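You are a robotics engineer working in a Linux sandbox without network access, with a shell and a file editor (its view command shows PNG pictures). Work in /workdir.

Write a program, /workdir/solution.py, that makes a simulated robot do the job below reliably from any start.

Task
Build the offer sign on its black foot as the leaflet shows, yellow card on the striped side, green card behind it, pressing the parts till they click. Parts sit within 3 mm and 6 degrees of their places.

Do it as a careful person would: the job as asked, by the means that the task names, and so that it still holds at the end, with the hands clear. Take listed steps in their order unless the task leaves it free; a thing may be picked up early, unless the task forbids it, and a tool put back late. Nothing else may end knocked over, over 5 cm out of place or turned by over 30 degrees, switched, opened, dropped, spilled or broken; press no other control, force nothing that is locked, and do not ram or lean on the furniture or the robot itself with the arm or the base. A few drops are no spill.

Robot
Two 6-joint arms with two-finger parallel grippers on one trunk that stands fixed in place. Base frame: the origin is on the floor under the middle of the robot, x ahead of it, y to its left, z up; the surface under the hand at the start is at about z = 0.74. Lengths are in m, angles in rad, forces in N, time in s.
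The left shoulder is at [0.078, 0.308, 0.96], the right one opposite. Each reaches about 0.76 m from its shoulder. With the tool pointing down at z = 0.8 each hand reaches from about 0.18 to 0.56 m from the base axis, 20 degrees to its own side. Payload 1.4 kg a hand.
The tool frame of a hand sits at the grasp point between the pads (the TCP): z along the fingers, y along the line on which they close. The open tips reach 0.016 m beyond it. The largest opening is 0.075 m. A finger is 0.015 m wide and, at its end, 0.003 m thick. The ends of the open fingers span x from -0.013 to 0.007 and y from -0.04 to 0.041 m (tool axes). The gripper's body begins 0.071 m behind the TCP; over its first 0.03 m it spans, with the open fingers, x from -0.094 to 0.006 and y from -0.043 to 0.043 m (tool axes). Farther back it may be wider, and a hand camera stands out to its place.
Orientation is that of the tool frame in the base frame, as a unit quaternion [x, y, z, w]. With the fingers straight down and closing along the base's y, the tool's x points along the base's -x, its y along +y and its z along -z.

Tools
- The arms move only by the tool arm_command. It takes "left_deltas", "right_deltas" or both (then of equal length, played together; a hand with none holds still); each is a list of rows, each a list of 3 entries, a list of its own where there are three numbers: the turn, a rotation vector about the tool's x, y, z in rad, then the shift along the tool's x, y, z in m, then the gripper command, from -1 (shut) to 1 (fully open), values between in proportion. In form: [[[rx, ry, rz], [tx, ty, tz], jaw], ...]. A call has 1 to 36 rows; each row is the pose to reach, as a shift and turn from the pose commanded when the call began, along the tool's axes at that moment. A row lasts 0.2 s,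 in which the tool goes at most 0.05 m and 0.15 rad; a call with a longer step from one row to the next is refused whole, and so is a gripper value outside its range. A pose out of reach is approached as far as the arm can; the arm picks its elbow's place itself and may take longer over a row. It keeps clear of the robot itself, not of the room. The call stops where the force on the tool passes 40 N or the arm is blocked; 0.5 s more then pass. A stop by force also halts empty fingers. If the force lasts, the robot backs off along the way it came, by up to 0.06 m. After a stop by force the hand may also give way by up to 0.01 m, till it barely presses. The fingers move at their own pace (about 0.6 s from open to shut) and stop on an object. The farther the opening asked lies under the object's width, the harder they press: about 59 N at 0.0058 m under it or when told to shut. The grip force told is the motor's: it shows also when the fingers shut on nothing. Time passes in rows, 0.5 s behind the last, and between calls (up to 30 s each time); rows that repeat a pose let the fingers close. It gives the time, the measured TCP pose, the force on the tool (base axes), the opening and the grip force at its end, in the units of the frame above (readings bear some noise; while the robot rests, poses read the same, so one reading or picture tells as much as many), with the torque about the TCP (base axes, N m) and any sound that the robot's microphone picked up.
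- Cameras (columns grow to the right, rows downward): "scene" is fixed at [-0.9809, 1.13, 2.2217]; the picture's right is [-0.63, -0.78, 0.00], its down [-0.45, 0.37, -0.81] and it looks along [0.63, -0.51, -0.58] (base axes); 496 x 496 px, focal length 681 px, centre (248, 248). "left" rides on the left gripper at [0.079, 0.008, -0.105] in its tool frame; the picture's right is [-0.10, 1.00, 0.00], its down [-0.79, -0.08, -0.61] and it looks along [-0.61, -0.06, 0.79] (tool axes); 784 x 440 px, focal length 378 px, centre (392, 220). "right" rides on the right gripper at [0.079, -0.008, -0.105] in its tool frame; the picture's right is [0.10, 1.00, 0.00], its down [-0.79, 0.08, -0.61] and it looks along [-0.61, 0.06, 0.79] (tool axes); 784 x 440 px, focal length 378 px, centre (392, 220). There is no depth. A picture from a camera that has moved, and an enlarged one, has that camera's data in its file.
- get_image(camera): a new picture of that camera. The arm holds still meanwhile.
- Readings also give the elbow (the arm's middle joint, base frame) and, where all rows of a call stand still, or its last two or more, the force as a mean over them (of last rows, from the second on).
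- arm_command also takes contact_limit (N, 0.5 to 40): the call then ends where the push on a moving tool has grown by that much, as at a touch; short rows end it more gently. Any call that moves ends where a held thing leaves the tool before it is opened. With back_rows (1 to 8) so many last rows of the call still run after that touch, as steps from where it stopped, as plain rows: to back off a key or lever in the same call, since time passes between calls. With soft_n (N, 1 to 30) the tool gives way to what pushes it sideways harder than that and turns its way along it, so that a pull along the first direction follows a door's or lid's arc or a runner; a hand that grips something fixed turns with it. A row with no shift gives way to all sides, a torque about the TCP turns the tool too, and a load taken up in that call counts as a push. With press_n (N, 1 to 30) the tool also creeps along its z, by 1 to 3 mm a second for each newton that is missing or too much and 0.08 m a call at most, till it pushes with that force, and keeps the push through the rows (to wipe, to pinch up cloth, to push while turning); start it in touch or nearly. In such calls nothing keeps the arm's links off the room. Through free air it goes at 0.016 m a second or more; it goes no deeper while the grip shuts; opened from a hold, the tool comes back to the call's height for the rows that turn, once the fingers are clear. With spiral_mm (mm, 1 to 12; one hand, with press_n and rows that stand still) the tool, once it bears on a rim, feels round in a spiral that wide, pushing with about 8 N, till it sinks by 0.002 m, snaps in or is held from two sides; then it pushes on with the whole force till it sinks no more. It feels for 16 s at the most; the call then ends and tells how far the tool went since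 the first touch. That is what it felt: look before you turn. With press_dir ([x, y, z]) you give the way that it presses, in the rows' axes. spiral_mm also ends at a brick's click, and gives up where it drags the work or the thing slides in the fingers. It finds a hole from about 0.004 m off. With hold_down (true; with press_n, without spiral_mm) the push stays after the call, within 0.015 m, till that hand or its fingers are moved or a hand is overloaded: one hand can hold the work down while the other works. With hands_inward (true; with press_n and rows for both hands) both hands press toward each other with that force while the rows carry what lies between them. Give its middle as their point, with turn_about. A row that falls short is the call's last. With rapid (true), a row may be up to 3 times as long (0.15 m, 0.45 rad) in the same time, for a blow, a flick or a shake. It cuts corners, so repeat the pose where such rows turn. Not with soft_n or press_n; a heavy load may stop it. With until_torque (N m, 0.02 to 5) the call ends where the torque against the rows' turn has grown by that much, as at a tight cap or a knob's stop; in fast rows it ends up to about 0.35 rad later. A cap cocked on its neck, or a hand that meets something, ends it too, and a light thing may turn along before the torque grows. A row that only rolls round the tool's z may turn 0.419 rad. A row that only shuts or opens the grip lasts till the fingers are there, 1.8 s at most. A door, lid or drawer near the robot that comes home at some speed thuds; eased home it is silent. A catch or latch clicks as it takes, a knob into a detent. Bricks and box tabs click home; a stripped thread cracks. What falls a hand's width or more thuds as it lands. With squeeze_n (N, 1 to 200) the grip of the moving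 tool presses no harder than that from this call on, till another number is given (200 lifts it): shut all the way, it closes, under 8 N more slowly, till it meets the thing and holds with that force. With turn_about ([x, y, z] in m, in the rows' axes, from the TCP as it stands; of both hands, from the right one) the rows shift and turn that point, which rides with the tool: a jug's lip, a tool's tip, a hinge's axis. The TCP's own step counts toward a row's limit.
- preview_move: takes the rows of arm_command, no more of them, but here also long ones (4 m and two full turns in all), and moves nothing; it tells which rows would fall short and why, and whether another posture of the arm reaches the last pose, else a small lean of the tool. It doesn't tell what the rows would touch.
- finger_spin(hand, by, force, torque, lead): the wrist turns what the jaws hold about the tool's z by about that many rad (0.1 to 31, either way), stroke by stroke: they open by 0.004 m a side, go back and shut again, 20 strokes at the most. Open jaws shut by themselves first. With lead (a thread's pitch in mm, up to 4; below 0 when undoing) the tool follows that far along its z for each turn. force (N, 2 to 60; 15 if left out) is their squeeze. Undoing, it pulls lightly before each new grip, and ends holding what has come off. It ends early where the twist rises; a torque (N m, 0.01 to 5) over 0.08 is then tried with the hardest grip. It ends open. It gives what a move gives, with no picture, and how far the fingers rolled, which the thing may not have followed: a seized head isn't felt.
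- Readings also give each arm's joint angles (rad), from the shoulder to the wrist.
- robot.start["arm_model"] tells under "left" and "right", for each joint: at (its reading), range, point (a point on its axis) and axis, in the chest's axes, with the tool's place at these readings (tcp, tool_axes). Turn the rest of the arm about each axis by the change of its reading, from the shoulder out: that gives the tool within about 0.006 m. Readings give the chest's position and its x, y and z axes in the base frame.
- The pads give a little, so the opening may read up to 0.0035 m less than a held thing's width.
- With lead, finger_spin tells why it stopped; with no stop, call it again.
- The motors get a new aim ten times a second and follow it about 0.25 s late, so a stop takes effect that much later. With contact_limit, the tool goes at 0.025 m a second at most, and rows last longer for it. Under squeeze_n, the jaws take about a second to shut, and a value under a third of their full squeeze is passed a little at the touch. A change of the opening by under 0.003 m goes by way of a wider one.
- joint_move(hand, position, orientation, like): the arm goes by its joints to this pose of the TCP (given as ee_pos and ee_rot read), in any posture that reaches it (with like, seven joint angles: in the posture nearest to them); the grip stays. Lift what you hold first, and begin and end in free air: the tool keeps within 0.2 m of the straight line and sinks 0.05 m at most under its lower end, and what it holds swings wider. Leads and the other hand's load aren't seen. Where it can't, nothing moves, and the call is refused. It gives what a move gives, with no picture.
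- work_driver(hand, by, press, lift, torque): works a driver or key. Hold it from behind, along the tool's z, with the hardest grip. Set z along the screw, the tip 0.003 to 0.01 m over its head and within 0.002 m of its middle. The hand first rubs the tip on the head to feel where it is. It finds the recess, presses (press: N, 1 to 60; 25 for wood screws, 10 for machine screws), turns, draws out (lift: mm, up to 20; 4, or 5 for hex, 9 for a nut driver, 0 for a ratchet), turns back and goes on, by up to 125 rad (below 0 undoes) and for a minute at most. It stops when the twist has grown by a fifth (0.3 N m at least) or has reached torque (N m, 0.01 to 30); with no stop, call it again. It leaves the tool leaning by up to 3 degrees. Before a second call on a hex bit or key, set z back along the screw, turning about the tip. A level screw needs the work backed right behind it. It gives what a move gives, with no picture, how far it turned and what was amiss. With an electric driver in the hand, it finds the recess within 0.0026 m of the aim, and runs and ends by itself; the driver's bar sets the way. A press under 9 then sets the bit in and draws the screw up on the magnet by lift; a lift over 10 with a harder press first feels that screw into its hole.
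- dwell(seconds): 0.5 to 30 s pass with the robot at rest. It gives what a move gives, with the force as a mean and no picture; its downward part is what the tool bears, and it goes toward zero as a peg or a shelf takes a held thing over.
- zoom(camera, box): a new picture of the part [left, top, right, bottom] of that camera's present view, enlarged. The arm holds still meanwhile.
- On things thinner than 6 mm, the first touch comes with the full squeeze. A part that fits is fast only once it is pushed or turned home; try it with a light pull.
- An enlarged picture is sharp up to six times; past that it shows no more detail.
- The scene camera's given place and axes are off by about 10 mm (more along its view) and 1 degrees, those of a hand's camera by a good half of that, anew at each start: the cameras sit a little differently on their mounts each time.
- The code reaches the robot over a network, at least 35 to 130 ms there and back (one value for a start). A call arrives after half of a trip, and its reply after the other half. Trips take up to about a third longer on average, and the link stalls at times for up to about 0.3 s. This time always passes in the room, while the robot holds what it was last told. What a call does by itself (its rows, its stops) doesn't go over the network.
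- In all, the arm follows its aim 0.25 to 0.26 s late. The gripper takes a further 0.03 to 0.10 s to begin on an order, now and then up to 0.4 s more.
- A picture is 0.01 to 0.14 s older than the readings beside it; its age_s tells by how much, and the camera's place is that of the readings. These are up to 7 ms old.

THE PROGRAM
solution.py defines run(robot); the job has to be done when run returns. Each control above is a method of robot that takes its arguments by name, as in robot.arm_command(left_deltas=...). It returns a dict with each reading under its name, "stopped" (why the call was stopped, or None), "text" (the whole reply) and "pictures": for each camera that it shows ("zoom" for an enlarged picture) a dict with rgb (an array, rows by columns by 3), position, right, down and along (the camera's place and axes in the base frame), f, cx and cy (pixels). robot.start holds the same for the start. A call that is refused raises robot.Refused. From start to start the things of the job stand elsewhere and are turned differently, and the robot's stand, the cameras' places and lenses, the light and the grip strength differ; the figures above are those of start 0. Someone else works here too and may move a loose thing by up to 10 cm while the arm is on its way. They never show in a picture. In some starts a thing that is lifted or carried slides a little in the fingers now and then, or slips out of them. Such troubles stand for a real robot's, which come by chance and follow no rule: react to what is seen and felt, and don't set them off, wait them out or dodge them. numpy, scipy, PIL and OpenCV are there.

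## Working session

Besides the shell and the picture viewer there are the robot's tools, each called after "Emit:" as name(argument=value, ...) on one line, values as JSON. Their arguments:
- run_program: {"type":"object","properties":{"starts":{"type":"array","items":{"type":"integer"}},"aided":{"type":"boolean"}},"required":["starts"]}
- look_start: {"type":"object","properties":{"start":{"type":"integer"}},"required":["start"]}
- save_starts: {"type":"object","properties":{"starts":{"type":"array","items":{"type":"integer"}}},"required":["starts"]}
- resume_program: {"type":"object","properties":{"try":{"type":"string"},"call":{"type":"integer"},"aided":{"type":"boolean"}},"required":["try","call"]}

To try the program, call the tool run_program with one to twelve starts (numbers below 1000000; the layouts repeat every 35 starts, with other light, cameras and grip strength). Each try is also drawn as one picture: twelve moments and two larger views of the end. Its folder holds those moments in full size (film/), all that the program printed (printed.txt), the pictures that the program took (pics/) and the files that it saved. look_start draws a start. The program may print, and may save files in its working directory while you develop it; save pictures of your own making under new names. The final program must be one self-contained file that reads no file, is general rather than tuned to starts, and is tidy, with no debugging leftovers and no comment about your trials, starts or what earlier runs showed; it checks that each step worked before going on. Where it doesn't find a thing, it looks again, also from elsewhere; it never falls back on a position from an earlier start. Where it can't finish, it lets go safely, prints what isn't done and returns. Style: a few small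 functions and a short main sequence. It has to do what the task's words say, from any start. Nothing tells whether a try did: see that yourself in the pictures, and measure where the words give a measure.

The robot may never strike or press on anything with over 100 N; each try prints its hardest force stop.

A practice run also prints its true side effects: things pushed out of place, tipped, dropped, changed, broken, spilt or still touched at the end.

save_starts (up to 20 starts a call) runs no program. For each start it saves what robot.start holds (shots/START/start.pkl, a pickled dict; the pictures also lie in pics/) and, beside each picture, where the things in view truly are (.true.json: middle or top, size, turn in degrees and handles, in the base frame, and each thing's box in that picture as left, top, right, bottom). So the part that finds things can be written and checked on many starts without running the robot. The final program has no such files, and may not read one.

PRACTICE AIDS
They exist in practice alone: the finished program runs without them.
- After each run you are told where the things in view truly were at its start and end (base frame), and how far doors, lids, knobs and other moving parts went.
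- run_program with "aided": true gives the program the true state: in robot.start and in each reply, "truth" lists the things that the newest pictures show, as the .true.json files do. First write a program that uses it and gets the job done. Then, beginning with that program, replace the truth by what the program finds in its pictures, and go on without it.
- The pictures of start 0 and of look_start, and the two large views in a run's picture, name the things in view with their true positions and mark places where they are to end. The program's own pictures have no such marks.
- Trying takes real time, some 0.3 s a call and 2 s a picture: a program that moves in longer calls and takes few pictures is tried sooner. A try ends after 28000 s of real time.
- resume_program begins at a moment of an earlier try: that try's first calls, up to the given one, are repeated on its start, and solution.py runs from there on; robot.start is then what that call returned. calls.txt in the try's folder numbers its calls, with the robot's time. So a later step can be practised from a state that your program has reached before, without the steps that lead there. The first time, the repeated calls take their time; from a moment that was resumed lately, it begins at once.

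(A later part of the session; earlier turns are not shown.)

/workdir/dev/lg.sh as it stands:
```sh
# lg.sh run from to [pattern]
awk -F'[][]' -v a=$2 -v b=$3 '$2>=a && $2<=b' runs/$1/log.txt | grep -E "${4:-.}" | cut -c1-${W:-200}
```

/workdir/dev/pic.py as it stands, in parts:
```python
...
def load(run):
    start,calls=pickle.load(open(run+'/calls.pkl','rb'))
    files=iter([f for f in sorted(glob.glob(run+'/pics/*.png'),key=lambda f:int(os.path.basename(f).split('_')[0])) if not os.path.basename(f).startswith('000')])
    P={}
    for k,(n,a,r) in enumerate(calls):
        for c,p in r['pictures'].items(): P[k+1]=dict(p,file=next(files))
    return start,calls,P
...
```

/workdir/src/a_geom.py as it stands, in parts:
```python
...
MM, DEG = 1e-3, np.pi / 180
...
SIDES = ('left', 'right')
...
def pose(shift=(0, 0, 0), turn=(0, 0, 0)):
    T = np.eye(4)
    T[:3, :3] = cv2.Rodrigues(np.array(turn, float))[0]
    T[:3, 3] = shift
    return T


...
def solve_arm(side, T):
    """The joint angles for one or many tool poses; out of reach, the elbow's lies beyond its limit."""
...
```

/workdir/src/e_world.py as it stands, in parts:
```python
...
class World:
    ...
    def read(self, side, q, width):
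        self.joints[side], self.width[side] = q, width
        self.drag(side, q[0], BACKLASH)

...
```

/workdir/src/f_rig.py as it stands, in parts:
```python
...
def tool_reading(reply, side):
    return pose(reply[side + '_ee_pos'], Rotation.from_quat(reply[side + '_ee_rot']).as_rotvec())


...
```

```bash
cd /workdir && python3 dev/sum.py runs/027_* | cut -c1-260; W=110 sh dev/lg.sh 027_start6 100 160 'sink|TEXT|off|SET|settle'
```

```text
027_start10 footmove | stem@37 1.3r20 x1 | arrow@71 2.3r35 x1 | frame@108 7.7l35 tight3.2@108 x1 | green@144 1.4r25 x1 | yello@200 5.0r45 x1 | rail@242 1.2r25 
   <258 stopped in row 14 (right hand): the held thing left the tool; the commanded pose is now the measured one ['heard: thud', 'stopped in row 14 (righ> 
   <258 TROUBLE rail the right arm was stopped: stopped in row 14 (right hand): the held thing left the tool; the commanded pose is now th> | rail@265 3.3r40 x1 | star@300 2.2r25 x1 | 334 calls cpu 82
027_start11 footmove | stem@48 1.1r20 
   <61 stopped in row 10 (right hand): the held thing left the tool; the commanded pose is now the measured one ['stopped in row 10 (right hand): the he> 
   <61 TROUBLE stem the right arm was stopped: stopped in row 10 (right hand): the held thing left the tool; the commanded pose is now th> | stem@78 1.4l30 
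   <82 TROUBLE stem the stem is not where it was> !!<run_path>.Trouble: could not find the stem | 145 calls cpu 114
027_start12 footmove | stem@38 1.1r20 
   <53 None ["left hand out of reach, approached as far as the arm can: row 23 (row 23: the arm would meet the robot's body; short by 0.016 m and 0.105 > 
   <53 TROUBLE stem the left arm was stopped: out of reach> tight5.5@60 
   <61 None ['left hand out of reach, approached as far as the arm can: row 3 (row 3: the arm would meet the other arm; short by 0.021 m and 0.087 rad)'> 
   <61 TROUBLE stem the left arm was stopped: out of reach> 
   <62 None ['right hand out of reach, approached as far as the arm can: row 1 (row 1: the arm would meet the other arm; short by 0.005 m and 0.0 rad)']> !!<run_path>.Trouble: the right arm was stopped: out of reach | 62 calls cpu 53
027_start13 | stem@16 1.0r15 x1 | arrow@46 7.4l-25 x1 | frame@117 3.7r25 x1 | green@160 3.5r10 ~green@166 x1 | yello@201 4.3r35 ~yello@205 ~yello@208 x1 | rail@239 1.0r25 x1 | star@269 11.6r-10 tight5.4@271 tight5.5@291 ~rail@295 x1 | 315 calls cpu 83
027_start14 footmove | stem@40 1.0r20 x1 | arrow@71 2.4l35 x5 | frame@126 4.8l25 tight3.8@128 x1 | green@169 3.0r25 ~green@175 ~green@181 tight4.3@186 x1 | yello@238 5.7l40 x1 | rail@297 1.2r25 x1 | star@333 2.9r40 x1 | 369 calls cpu 88
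027_start15 | stem@16 1.2l20 x1 | arrow@57 2.3l25 x10 | frame@139 4.0l25 x1 | green@174 2.0r40 x1 | yello@247 4.6r50 tight1.8@266 x1 | rail@294 1.6l25 x1 | star@346 4.4l35 tight3.2@348 
   <365 stopped in row 1 (left hand): the arm was blocked (hand on something outside); the commanded pose is now the measured one ['stops so far: 1', 'st> 
   <365 TROUBLE star the left arm was stopped: stopped in row 1 (left hand): the arm was blocked (hand on something outside); the commande> 
   <366 None ['stops so far: 1']> 
   <367 None ['stops so far: 1']> tight6.0@370 !!<run_path>.Trouble: no free way for the left arm | 370 calls cpu 90
027_start16 footmove 
   <32 stopped in row 23 (left hand): the held thing left the tool; the commanded pose is now the measured one ['stopped in row 23 (left hand): the held> 
   <32 TROUBLE foot the left arm was stopped: stopped in row 23 (left hand): the held thing left the tool; the commanded pose is now the > | stem@38 1.1l25 ~foot@76 x1 | arrow@76 5.3l-5 x3 | frame@126 3.6l25 tight1.3@128 x1 | green@162 2.7l30 x1 | yello@205 5.
   <334 None ['heard: pop']> ~rail@339 x1 | 341 calls cpu 116
027_start5 footmove 
   <37 stopped in row 36 (left hand): the arm was blocked; the commanded pose is now the measured one ['stops so far: 1', 'stopped in row 36 (left hand)> 
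   <37 TROUBLE foot the left arm was stopped: stopped in row 36 (left hand): the arm was blocked; the commanded pose is now the measured > 
   <38 None ['right hand out of reach, approached as far as the arm can: row 10 (row 10: the arm would meet the other arm; short by 0.004 m and 0.017 ra> !!<run_path>.Trouble: the right arm was stopped: out of reach | 38 calls cpu 47
027_start6 footmove | stem@38 1.3r20 x1 | arrow@73 2.1r25 
   <222 TROUBLE arrow the arrow would not go in> x28 | frame@251 3.3r25 tight2.4@253 x1 | green@290 1.3r25 ~green@296 ~green@300 x1 | yello@337 4.1r45 x1 | rail@371 1.6r20 
   <378 None ['the right forearm leant on something, up to 5 N']> x1 | star@405 3.4r35 x1 | 438 calls cpu 88
027_start7 | stem@16 1.0r20 x1 | arrow@55 2.2r25 
   <201 TROUBLE arrow the arrow would not go in> x28 | frame@232 4.2l25 tight2.2@232 x1 | green@283 3.4l40 x1 | yello@344 5.6l40 x1 | rail@392 2.1r20 x1 | star@424 5.1r20 
   <427 None ['right hand out of reach, approached as far as the arm can: row 14 (row 14: the arm would meet the other arm; short by 0.02 m and 0.017 rad> 
   <427 TROUBLE star the right arm was stopped: out of reach> | star@433 5.1r20 
   <435 None ['right hand out of reach, approached as far as the arm can: row 12 (row 12: the arm would meet the other arm; short by 0.031 m and 0.017 ra> 
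   <435 TROUBLE star the right arm was stopped: out of reach> | star@441 5.1r20 
   <443 None ['right hand out of reach, approached as far as the arm can: row 12 (row 12: the arm would meet the other arm; short by 0.029 m and 0.017 ra> 
   <443 TROUBLE star the right arm was stopped: out of reach> | star@449 5.1r20 
   <451 None ['right hand out of reach, approached as far as the arm can: row 12 (row 12: the arm would meet the other arm; short by 0.027 m and 0.017 ra> 
   <451 TROUBLE star the right arm was stopped: out of reach> | star@457 5.1r20 
   <471 None ['right hand out of reach, approached as far as the arm can: row 2 (row 2: the arm would meet the other arm; short by 0.026 m and 0.0 rad)']> 
   <471 TROUBLE star the right arm was stopped: out of reach> 
   <472 None ['right hand out of reach, approached as far as the arm can: row 1 (row 1: the arm would meet the other arm; short by 0.005 m and 0.0 rad)']> !!<run_path>.Trouble: the right arm was stopped: out of reach | 472 calls cpu 105
027_start8 | stem@23 1.3r20 x1 | arrow@60 4.1l20 x1 | frame@102 4.0l25 tight0.3@104 x1 | green@141 1.3r30 x1 | yello@208 4.9r45 x2 | rail@281 1.0r25 x1 | star@313 8.1l30 
   <341 None ['heard: snap, pop']> ~rail@347 x1 | 349 calls cpu 87
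027_start9 footmove | stem@38 1.2r20 x1 | arrow@70 2.2l30 x1 | frame@109 3.5l25 tight1.7@111 x1 | green@143 1.9l30 x1 | yello@186 4.3l35 x1 | rail@231 3.6r-5 
   <236 None ['the right forearm leant on something, up to 8 N']> 
   <237 None ['the right forearm leant on something, up to 10 N']> 
   <238 None ['the right forearm leant on something, up to 13 N']> 
   <239 None ['the right forearm leant on something, up to 16 N']> 
   <240 None ['the right forearm leant on something, up to 18 N']> 
   <241 None ['the right forearm leant on something, up to 18 N']> ~rail@246 ~foot@259 x1 | star@273 2.6r25 ~star@291 ~star@295 x1 | 311 calls cpu 88
[100]     settle [-0.83 -1.02 -1.46] 0.45
[101]     settle [-0.11 -0.51 -1.48] 0.13
[102]     settle [ 0.04 -0.69 -1.1 ] 0.29
[103]     settle [-0.36  0.53 -0.99] 0.26
[105]   off arrow [ 0.01  1.14 59.34  0.14 -0.05 -0.05] [0.21 0.2  0.2  0.34 0.25 0.45]
[105]     settle [-0.55  0.99 -0.66] 0.16
[106]     settle [-0.53  0.75 -1.02] 0.14
[107]     settle [0.07 0.42 0.01] 0.13
[109]   off arrow [ 0.33  0.62 60.15  0.04 -0.17  0.15] [0.19 0.19 0.19 0.31 0.22 0.41]
[110]   sink 50.0 [ 1.4  -0.45 56.66 -0.06 -0.55  0.17] [ 0.3 -0.1  3. ]
[111]     settle [-1.78 -1.04 -2.94] 0.51
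[112]     settle [ 0.91 -0.29  0.94] 0.14
[113]     settle [ 0.37 -0.18  1.14] 0.17
[114]   sink 50.0 [ 0.62 -0.42 56.49 -0.06 -0.28 -0.23] [-1.4  0.5  3.4]
[115]     settle [-0.97 -0.49 -2.34] 0.34
[116]     settle [-0.96 -0.28 -0.63] 0.34
[117]     settle [0.56 0.49 1.66] 0.31
[118]     settle [0.66 0.68 1.36] 0.27
[119]     settle [-0.21  0.02 -0.47] 0.14
[120]   sink 50.0 [ 0.79 -0.11 56.49 -0.09 -0.42 -0.  ] [-1.3 -0.8  3.3]
[121]     settle [-1.65 -0.66 -2.12] 0.4
[122]     settle [-0.35 -0.3  -0.12] 0.3
[124]   off arrow [-0.25  0.13 59.97  0.13  0.27  0.04] [0.2  0.19 0.2  0.31 0.26 0.4 ]
[125]   sink 50.0 [ 1.96 -0.75 56.32 -0.09 -0.31 -0.06] [-0.1  1.   3. ]
[126]     settle [-1.13 -0.61 -1.6 ] 0.25
[127]     settle [ 0.11 -0.18 -0.3 ] 0.26
[128]   sink 50.0 [ 1.85 -0.74 56.33 -0.06 -0.32 -0.24] [-0.8 -0.4  4.5]
[129]     settle [-0.69 -0.38 -3.  ] 0.45
[130]     settle [-0.49 -0.43  0.  ] 0.28
[131]   sink 50.0 [ 1.8  -0.74 56.52 -0.14 -0.44  0.03] [-0.4 -0.8  2.8]
[132]     settle [-0.93 -0.49 -2.91] 0.25
[133]     settle [-0.78 -0.39  0.01] 0.28
[134]     settle [ 0.35 -0.05  0.4 ] 0.2
[136]   off arrow [ 0.15  0.32 60.57  0.07  0.13  0.2 ] [0.19 0.19 0.19 0.31 0.26 0.38]
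[137]   sink 50.0 [ 1.74 -0.45 56.27 -0.1  -0.5  -0.29] [-0.4 -0.1  4.6]
[138]     settle [-1.24 -0.65 -1.51] 0.63
[139]     settle [ 0.33 -0.29  0.17] 0.14
[140]   sink 50.0 [ 1.52 -0.37 56.52 -0.15 -0.53  0.05] [-0.3  0.5  4.7]
[141]     settle [-0.48 -0.41 -2.12] 0.2
[142]     settle [-0.66 -0.54 -0.5 ] 0.29
[143]     settle [-0.34 -0.39  0.21] 0.33
[144]   sink 50.0 [ 2.13 -0.86 56.53 -0.2  -0.29  0.02] [0.5 0.8 3.6]
[145]     settle [-0.69 -0.93 -2.41] 0.46
[146]     settle [-0.7  -0.99 -1.1 ] 0.46
[147]     settle [1.12 1.   1.5 ] 0.45
[148]     settle [ 0.15 -0.11  0.59] 0.25
[150]   off arrow [ 0.48  0.42 61.01  0.2  -0.12 -0.22] [0.19 0.19 0.19 0.3  0.26 0.37]
[151]   sink 50.0 [ 0.93 -0.22 56.69 -0.01 -0.44 -0.3 ] [-0.2  0.7  4.4]
[152]     settle [-1.14  0.23 -2.04] 0.37
[153]     settle [-0.11 -1.04 -0.61] 0.35
[154]     settle [-0.17  0.61  0.04] 0.27
[155]   sink 50.0 [ 1.62  0.03 56.48  0.02 -0.37  0.32] [-0.8  0.2  3.9]
[156]     settle [-1.37  0.04 -1.66] 0.39
[157]     settle [ 0.03  0.06 -0.18] 0.26
[158]   sink 50.0 [ 2.69 -0.37 56.56  0.05 -0.56 -0.29] [-1.2  0.1  3.8]
[159]     settle [-1.79 -0.18 -2.65] 0.53
[160]     settle [ 0.29 -0.06  0.41] 0.13
```

```bash
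cd /workdir && cat dev/lib.py | head -30; cat > dev/fric.py <<'E'
exec(open('dev/lib.py').read())
np.set_printoptions(precision=2,suppress=True,linewidth=200)
def series(run):
    s,C=pickle.load(open(run+'/calls.pkl','rb'));cmd={d:tool_reading(s,d) for d in SIDES};q={d:solve_arm(d,cmd[d]) for d in SIDES};out=[]
    for k,(n,kw,r) in enumerate(C):
        if n!='arm_command':continue
        d='left' if 'left_deltas' in kw else 'right';row=kw[d+'_deltas'][-1];a0=solve_arm(d,cmd[d])
        cmd[d]=cmd[d]@pose(row[1],row[0])
        if r['stopped'] or 'out of reach' in r['text']:cmd[d]=tool_reading(r,d)
        qn=solve_arm(d,tool_reading(r,d));a=solve_arm(d,cmd[d]);out.append((k+1,d,a0,a,q[d],qn,len(kw[d+'_deltas'])));q[d]=qn
    return out
if __name__=='__main__':
  for k,d,a0,a,q0,q,n in series(sys.argv[1]):
    if int(sys.argv[2])<=k<=int(sys.argv[3]):print(k,d[0],n,'dA',(a-a0)/DEG,'dq',(q-q0)/DEG,'A-q',(a-q)/DEG)
E
python3 dev/fric.py runs/027_start6 92 135
```

```text
import glob,pickle,sys,os,time
for f in sorted(glob.glob('/workdir/src/[a-y]_*.py')): exec(compile(open(f).read(),f,'exec'))
from PIL import Image
np.set_printoptions(precision=2,suppress=True,linewidth=170)
NAMES={'sign foot':'foot','sign stem':'stem','pointer arrow':'arrow','top rail':'rail','sale star':'star','card frame':'frame','yellow offer card':'yellow card','green offer card':'green card','parts block':'block'}
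def truth_pose(t):
    n=NAMES[t['name']];T=yawed(t['yaw']*DEG,[*t['centre'][:2],t['foot_top_z'][0]])
    if n=='arrow':T=T@pose((-.0265,0,0))
    return T
def draw(pic,outs,gam=.7):
    im=(255*(pic.rgb/255)**gam).astype(np.uint8).copy()
    for o in outs:
        for p in o.pixels: cv2.circle(im,tuple(np.round(p*16).astype(int)),12,(0,255,255),-1,cv2.LINE_AA,4)
    return im
def sheet(I,cols=2,scale=1.,out='/workdir/dev/v.png'):
    I=[cv2.resize(i,None,fx=scale,fy=scale,interpolation=cv2.INTER_AREA) for i in I];I+=[I[0]*0]*(-len(I)%cols)
    Image.fromarray(np.vstack([np.hstack(I[k:k+cols]) for k in range(0,len(I),cols)])).save(out)
94 r 20 dA [-34.34 -11.39  -6.59  13.22 -12.3  -29.09] dq [-34.29 -12.23  -6.68  13.25 -12.27 -29.25] A-q [-0.03  0.37  0.06 -0.07 -0.13 -0.01]
95 l 17 dA [-53.82  31.32  -2.66 -65.04  -9.89  21.54] dq [-53.26  31.18  -2.68 -64.95 -10.32  20.78] A-q [-0.    0.09 -0.1   0.33 -0.08  0.15]
98 r 3 dA [-0.04  0.15  1.43 -2.07 -0.08 -0.27] dq [-0.04  0.51  1.42 -1.93 -0.06 -0.31] A-q [-0.02  0.    0.07 -0.22 -0.15  0.04]
99 r 8 dA [-0.01  1.8   2.24 -4.07 -0.01  0.02] dq [-0.11  1.55  2.04 -3.94 -0.03 -0.12] A-q [ 0.08  0.25  0.27 -0.35 -0.13  0.18]
100 r 1 dA [ 0.16  0.18  0.19 -0.25 -0.09  0.13] dq [ 0.19  0.53  0.17 -0.09 -0.14  0.42] A-q [ 0.04 -0.09  0.28 -0.51 -0.08 -0.11]
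101 r 1 dA [ 0.1  -0.19  0.07 -0.19  0.   -0.16] dq [ 0.06 -0.11  0.25 -0.51  0.07 -0.05] A-q [ 0.09 -0.17  0.1  -0.19 -0.14 -0.22]
102 r 1 dA [ 0.06 -0.11 -0.11  0.17 -0.04 -0.12] dq [ 0.04 -0.09  0.05 -0.06 -0.22 -0.36] A-q [ 0.12 -0.19 -0.05  0.04  0.03  0.01]
103 r 1 dA [ 0.04 -0.05 -0.14  0.21  0.11  0.13] dq [ 0.15 -0.02 -0.    0.    0.04 -0.16] A-q [-0.   -0.22 -0.19  0.24  0.09  0.3 ]
106 r 1 dA [-0.23 -0.01 -0.12  0.16 -0.05  0.14] dq [-0.14  0.01 -0.01  0.01  0.06  0.13] A-q [-0.09 -0.24 -0.3   0.39 -0.02  0.32]
107 r 1 dA [-0.15  0.02 -0.23  0.3  -0.02  0.09] dq [-0.14 -0.02 -0.24  0.27 -0.05  0.16] A-q [-0.1  -0.2  -0.3   0.42  0.01  0.25]
110 r 21 dA [-0.01  1.33  1.13 -2.27 -0.04 -0.24] dq [-0.13  0.35  0.5  -1.22  0.15  0.12] A-q [ 0.03  0.78  0.33 -0.63 -0.18 -0.11]
111 r 5 dA [ 0.19 -1.13 -1.15  2.34  0.03 -0.1 ] dq [ 0.25  0.08 -0.49  1.48 -0.13 -0.15] A-q [-0.03 -0.43 -0.32  0.23 -0.02 -0.06]
112 r 1 dA [ 0.06 -0.22 -0.14  0.01 -0.02 -0.03] dq [-0.02 -0.33 -0.41  0.15 -0.06 -0.06] A-q [ 0.05 -0.32 -0.05  0.08  0.02 -0.02]
113 r 1 dA [ 0.07  0.01  0.15 -0.1   0.02  0.02] dq [ 0.08 -0.11  0.1   0.01 -0.03 -0.07] A-q [ 0.04 -0.2  -0.01 -0.03  0.07  0.07]
114 r 22 dA [ 0.    1.35  1.25 -2.39  0.02  0.07] dq [-0.05  0.42  0.72 -1.36 -0.02 -0.07] A-q [ 0.09  0.73  0.53 -1.06  0.11  0.2 ]
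115 r 5 dA [-0.02 -1.13 -1.25  2.49 -0.03 -0.02] dq [ 0.05 -0.03 -0.42  1.04  0.04  0.04] A-q [ 0.03 -0.37 -0.3   0.39  0.04  0.15]
116 r 1 dA [ 0.02 -0.18 -0.13  0.12  0.03  0.11] dq [ 0.03 -0.17 -0.21  0.39 -0.01 -0.03] A-q [ 0.01 -0.38 -0.22  0.13  0.08  0.28]
117 r 1 dA [-0.01 -0.06  0.02 -0.15  0.04  0.13] dq [ 0.07 -0.11 -0.37  0.25  0.06  0.43] A-q [-0.07 -0.33  0.18 -0.27  0.06 -0.02]
118 r 1 dA [-0.15  0.02  0.28 -0.33 -0.01 -0.17] dq [-0.19  0.06  0.01 -0.07  0.03 -0.05] A-q [-0.04 -0.36  0.45 -0.53  0.02 -0.14]
119 r 1 dA [-0.1  -0.02  0.28 -0.27 -0.03 -0.14] dq [-0.04 -0.07  0.58 -0.61 -0.16 -0.18] A-q [-0.1  -0.32  0.15 -0.19  0.15 -0.1 ]
120 r 20 dA [-0.07  1.33  0.86 -1.92  0.04  0.06] dq [-0.09  0.25  0.56 -1.19  0.11 -0.02] A-q [-0.07  0.76  0.44 -0.92  0.08 -0.02]
121 r 5 dA [ 0.06 -1.08 -1.31  2.55 -0.07  0.02] dq [-0.06 -0.03 -0.55  1.42  0.1   0.11] A-q [ 0.05 -0.29 -0.32  0.21 -0.09 -0.1 ]
122 r 1 dA [ 0.1  -0.13 -0.14 -0.01 -0.06 -0.07] dq [ 0.07 -0.05 -0.43  0.35 -0.06 -0.17] A-q [ 0.08 -0.38 -0.03 -0.15 -0.09 -0.  ]
125 r 22 dA [ 0.07  1.23  1.33 -2.52 -0.02 -0.03] dq [ 0.15  0.46  0.47 -1.51 -0.08 -0.  ] A-q [ 0.    0.39  0.83 -1.16 -0.03 -0.03]
126 r 5 dA [ 0.07 -1.06 -1.25  2.57  0.06  0.04] dq [-0.   -0.43 -0.12  1.14  0.06  0.08] A-q [ 0.08 -0.23 -0.31  0.28 -0.03 -0.07]
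127 r 1 dA [ 0.06 -0.08 -0.13  0.04 -0.02 -0.04] dq [-0.04  0.11 -0.48  0.37 -0.01 -0.07] A-q [ 0.17 -0.42  0.04 -0.05 -0.04 -0.04]
128 r 21 dA [ 0.02  1.09  1.45 -2.54  0.01  0.05] dq [ 0.08  0.3   0.63 -1.53 -0.1  -0.15] A-q [ 0.11  0.37  0.86 -1.07  0.06  0.16]
129 r 5 dA [-0.07 -1.01 -1.32  2.51  0.02  0.02] dq [ 0.01 -0.08 -0.26  1.03  0.05 -0.03] A-q [ 0.04 -0.56 -0.2   0.41  0.03  0.22]
130 r 1 dA [ 0.02 -0.31 -0.06  0.13  0.02  0.16] dq [-0.06 -0.47 -0.09  0.35  0.11  0.51] A-q [ 0.12 -0.4  -0.18  0.2  -0.05 -0.14]
131 r 22 dA [-0.01  1.4   1.19 -2.51 -0.03 -0.17] dq [ 0.01  0.43  0.5  -1.52 -0.09 -0.2 ] A-q [ 0.09  0.58  0.52 -0.8   0.02 -0.11]
132 r 5 dA [-0.01 -1.09 -1.13  2.38  0.01  0.02] dq [ 0.06 -0.11 -0.19  1.    0.05  0.03] A-q [ 0.03 -0.4  -0.42  0.59 -0.03 -0.11]
133 r 1 dA [ 0.02 -0.21 -0.21  0.25 -0.02 -0.08] dq [-0.08 -0.29 -0.37  0.66  0.03  0.07] A-q [ 0.12 -0.32 -0.26  0.17 -0.08 -0.26]
134 r 1 dA [ 0.05 -0.    0.05 -0.21 -0.04 -0.13] dq [-0.01  0.1  -0.21 -0.01 -0.01  0.01] A-q [ 0.18 -0.42  0.   -0.03 -0.12 -0.4 ]
```

```bash
cd /workdir && grep -ho "heard: [a-z, ]*" runs/*/log.txt | sort | uniq -c; W=250 sh dev/lg.sh 027_start5 20 38 'foot|path|TEXT|grip' | grep -v fit; python3 dev/fric.py runs/027_start5 30 37; python3 dev/fric.py runs/027_start9 24 33;  python3 - <<'E'
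import pickle
s,C=pickle.load(open('/workdir/runs/027_start5/calls.pkl','rb'))
for k in (36,37):print(C[k-1][2]['text'][:900] if C[k-1][0]=='arm_command' else C[k-1][0])
for n,a,r in C:
    if n!='arm_command':print(n,r.keys(),r['text'][:600]);break
E
```

```text
      1 heard: pop
     57 heard: snap
      1 heard: snap, pop
      1 heard: thud
[23]   foot stays 82.9
[23]   foot to [ 0.4   -0.045] -90 32.1 41.7
[23]   foot to [ 0.4   -0.045] 90 32.1 42.1
[23]   foot to [ 0.415 -0.015] -60 33.5 46.8
[23]   foot to [ 0.415 -0.015] 120 33.8 47.4
[23]   foot to [ 0.52 -0.06] -90 48.9 63.7
[23]   foot to [ 0.52 -0.06] 90 51.4 65.9
[23]   path right 0 159 0.0
[25]   path left 0 168 0.0
[33] gripped foot 0.0296
[36]   path left 158 169 0.0
[37] TEXT stopped in row 36 (left hand): the arm was blocked; the commanded pose is now the measured one ['stops so far: 1', 'stopped in row 36 (left hand): the arm was blocked; the commanded pose is now the measured one']
[37] TROUBLE foot the left arm was stopped: stopped in row 36 (left hand): the arm was blocked; the commanded pose is now the measured one
[37]   path right 13 159 0.0
[38] TEXT None ['right hand out of reach, approached as far as the arm can: row 10 (row 10: the arm would meet the other arm; short by 0.004 m and 0.017 rad)', 'stops so far: 1']
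30 l 4 dA [-0.13  1.8   1.55 -3.37  0.1   0.08] dq [-0.13  1.55  1.72 -3.48  0.16 -0.07] A-q [-0.04  0.17  0.28 -0.24 -0.12  0.36]
31 l 1 dA [-0.02  0.12  0.2  -0.17 -0.08  0.23] dq [-0.1   0.07  0.54 -0.64 -0.05  0.11] A-q [ 0.04  0.22 -0.06  0.23 -0.16  0.48]
33 l 4 dA [0. 0. 0. 0. 0. 0.] dq [ 0.05  0.22 -0.52  0.52  0.14  0.43] A-q [-0.01 -0.    0.46 -0.29 -0.3   0.05]
34 l 13 dA [ 0.01 -5.2  -3.79 -1.03  1.8  -0.04] dq [ 0.17 -0.33 -2.56  4.37 -0.01  0.09] A-q [-0.17 -4.87 -0.77 -5.69  1.5  -0.09]
37 l 36 dA [-17.22 -32.34  14.7   12.04 -35.18 -45.11] dq [-17.39 -37.21  13.93   6.35 -33.68 -45.2 ] A-q [0. 0. 0. 0. 0. 0.]
24 r 1 dA [-0.11  0.23 -0.   -0.05  0.1  -0.03] dq [-0.09  0.08  0.2  -0.16  0.    0.01] A-q [-0.08  0.49 -0.2   0.05  0.28 -0.12]
26 r 1 dA [-0.05  0.11 -0.    0.02  0.11 -0.02] dq [-0.12  0.15  0.08 -0.29  0.25 -0.08] A-q [-0.    0.45 -0.28  0.36  0.15 -0.07]
27 r 4 dA [0. 0. 0. 0. 0. 0.] dq [ 0.01  0.23 -0.36  0.47 -0.06  0.04] A-q [-0.02  0.22  0.07 -0.11  0.21 -0.11]
28 r 9 dA [ 0.02 -5.03 -2.84  2.08  0.49  0.07] dq [ 0.13 -1.15 -0.83  2.85 -0.22 -0.21] A-q [-0.13 -3.66 -1.94 -0.89  0.91  0.17]
31 r 22 dA [  13.86  -14.61   26.78   -4.54  -34.86 -112.48] dq [  13.73  -16.24   26.38   -4.73  -33.18 -112.17] A-q [ 0.01 -2.03 -1.53 -0.7  -0.76 -0.13]
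33 r 4 dA [-0.11  2.12  1.   -2.98  0.07  0.14] dq [-0.07  2.25  0.94 -3.03  0.03 -0.07] A-q [-0.04 -2.16 -1.48 -0.64 -0.72  0.09]
zoom
time_s: 81.5
left_ee_pos: [0.3852, -0.1239, 1.0403]
left_ee_rot: [0.527, 0.747, -0.221, 0.34]
left_contact_force: [0.4, -0.1, -11.6]
left_ft_torque: [-0.06, -0.02, -0.04]
left_gripper_width: 0.0296
left_grasp_force: 55.8
left_joint angles: [0.864, 0.478, 0.0, 1.169, 0.686, 1.332, -0.262]
left_elbow: [0.1547, 0.1906, 1.1932]
right_ee_pos: [0.2786, -0.3411, 1.0073]
right_ee_rot: [-0.256, 0.958, 0.032, 0.123]
right_contact_force: [-0.6, -0.2, 0.2]
right_ft_torque: [-0.01, 0.02, 0.03]
right_gripper_width: 0.0751
right_grasp_force: 0.0
right_joint angles: [-0.183, -0.234, 0.0, 1.906, 1.274, 1.408, -0.689]
right_elbow: [0.0157, -0.2928, 1.2166]
left joints allow a turn about the tool's z of: [1.745, -2.269]
chest position: [0.0, -0.0, 0.9599]
chest axes: [[1.0, 0.0, -0.0002], [0.0, 1.0, 0.0001], [0.0002, -0.0001, 1.0]]
stops so far: 1
stopped in row 36 (left hand): the arm was blocked; the com
get_image dict_keys(['stopped', 'text', 'taken', 'pictures']) taken
```

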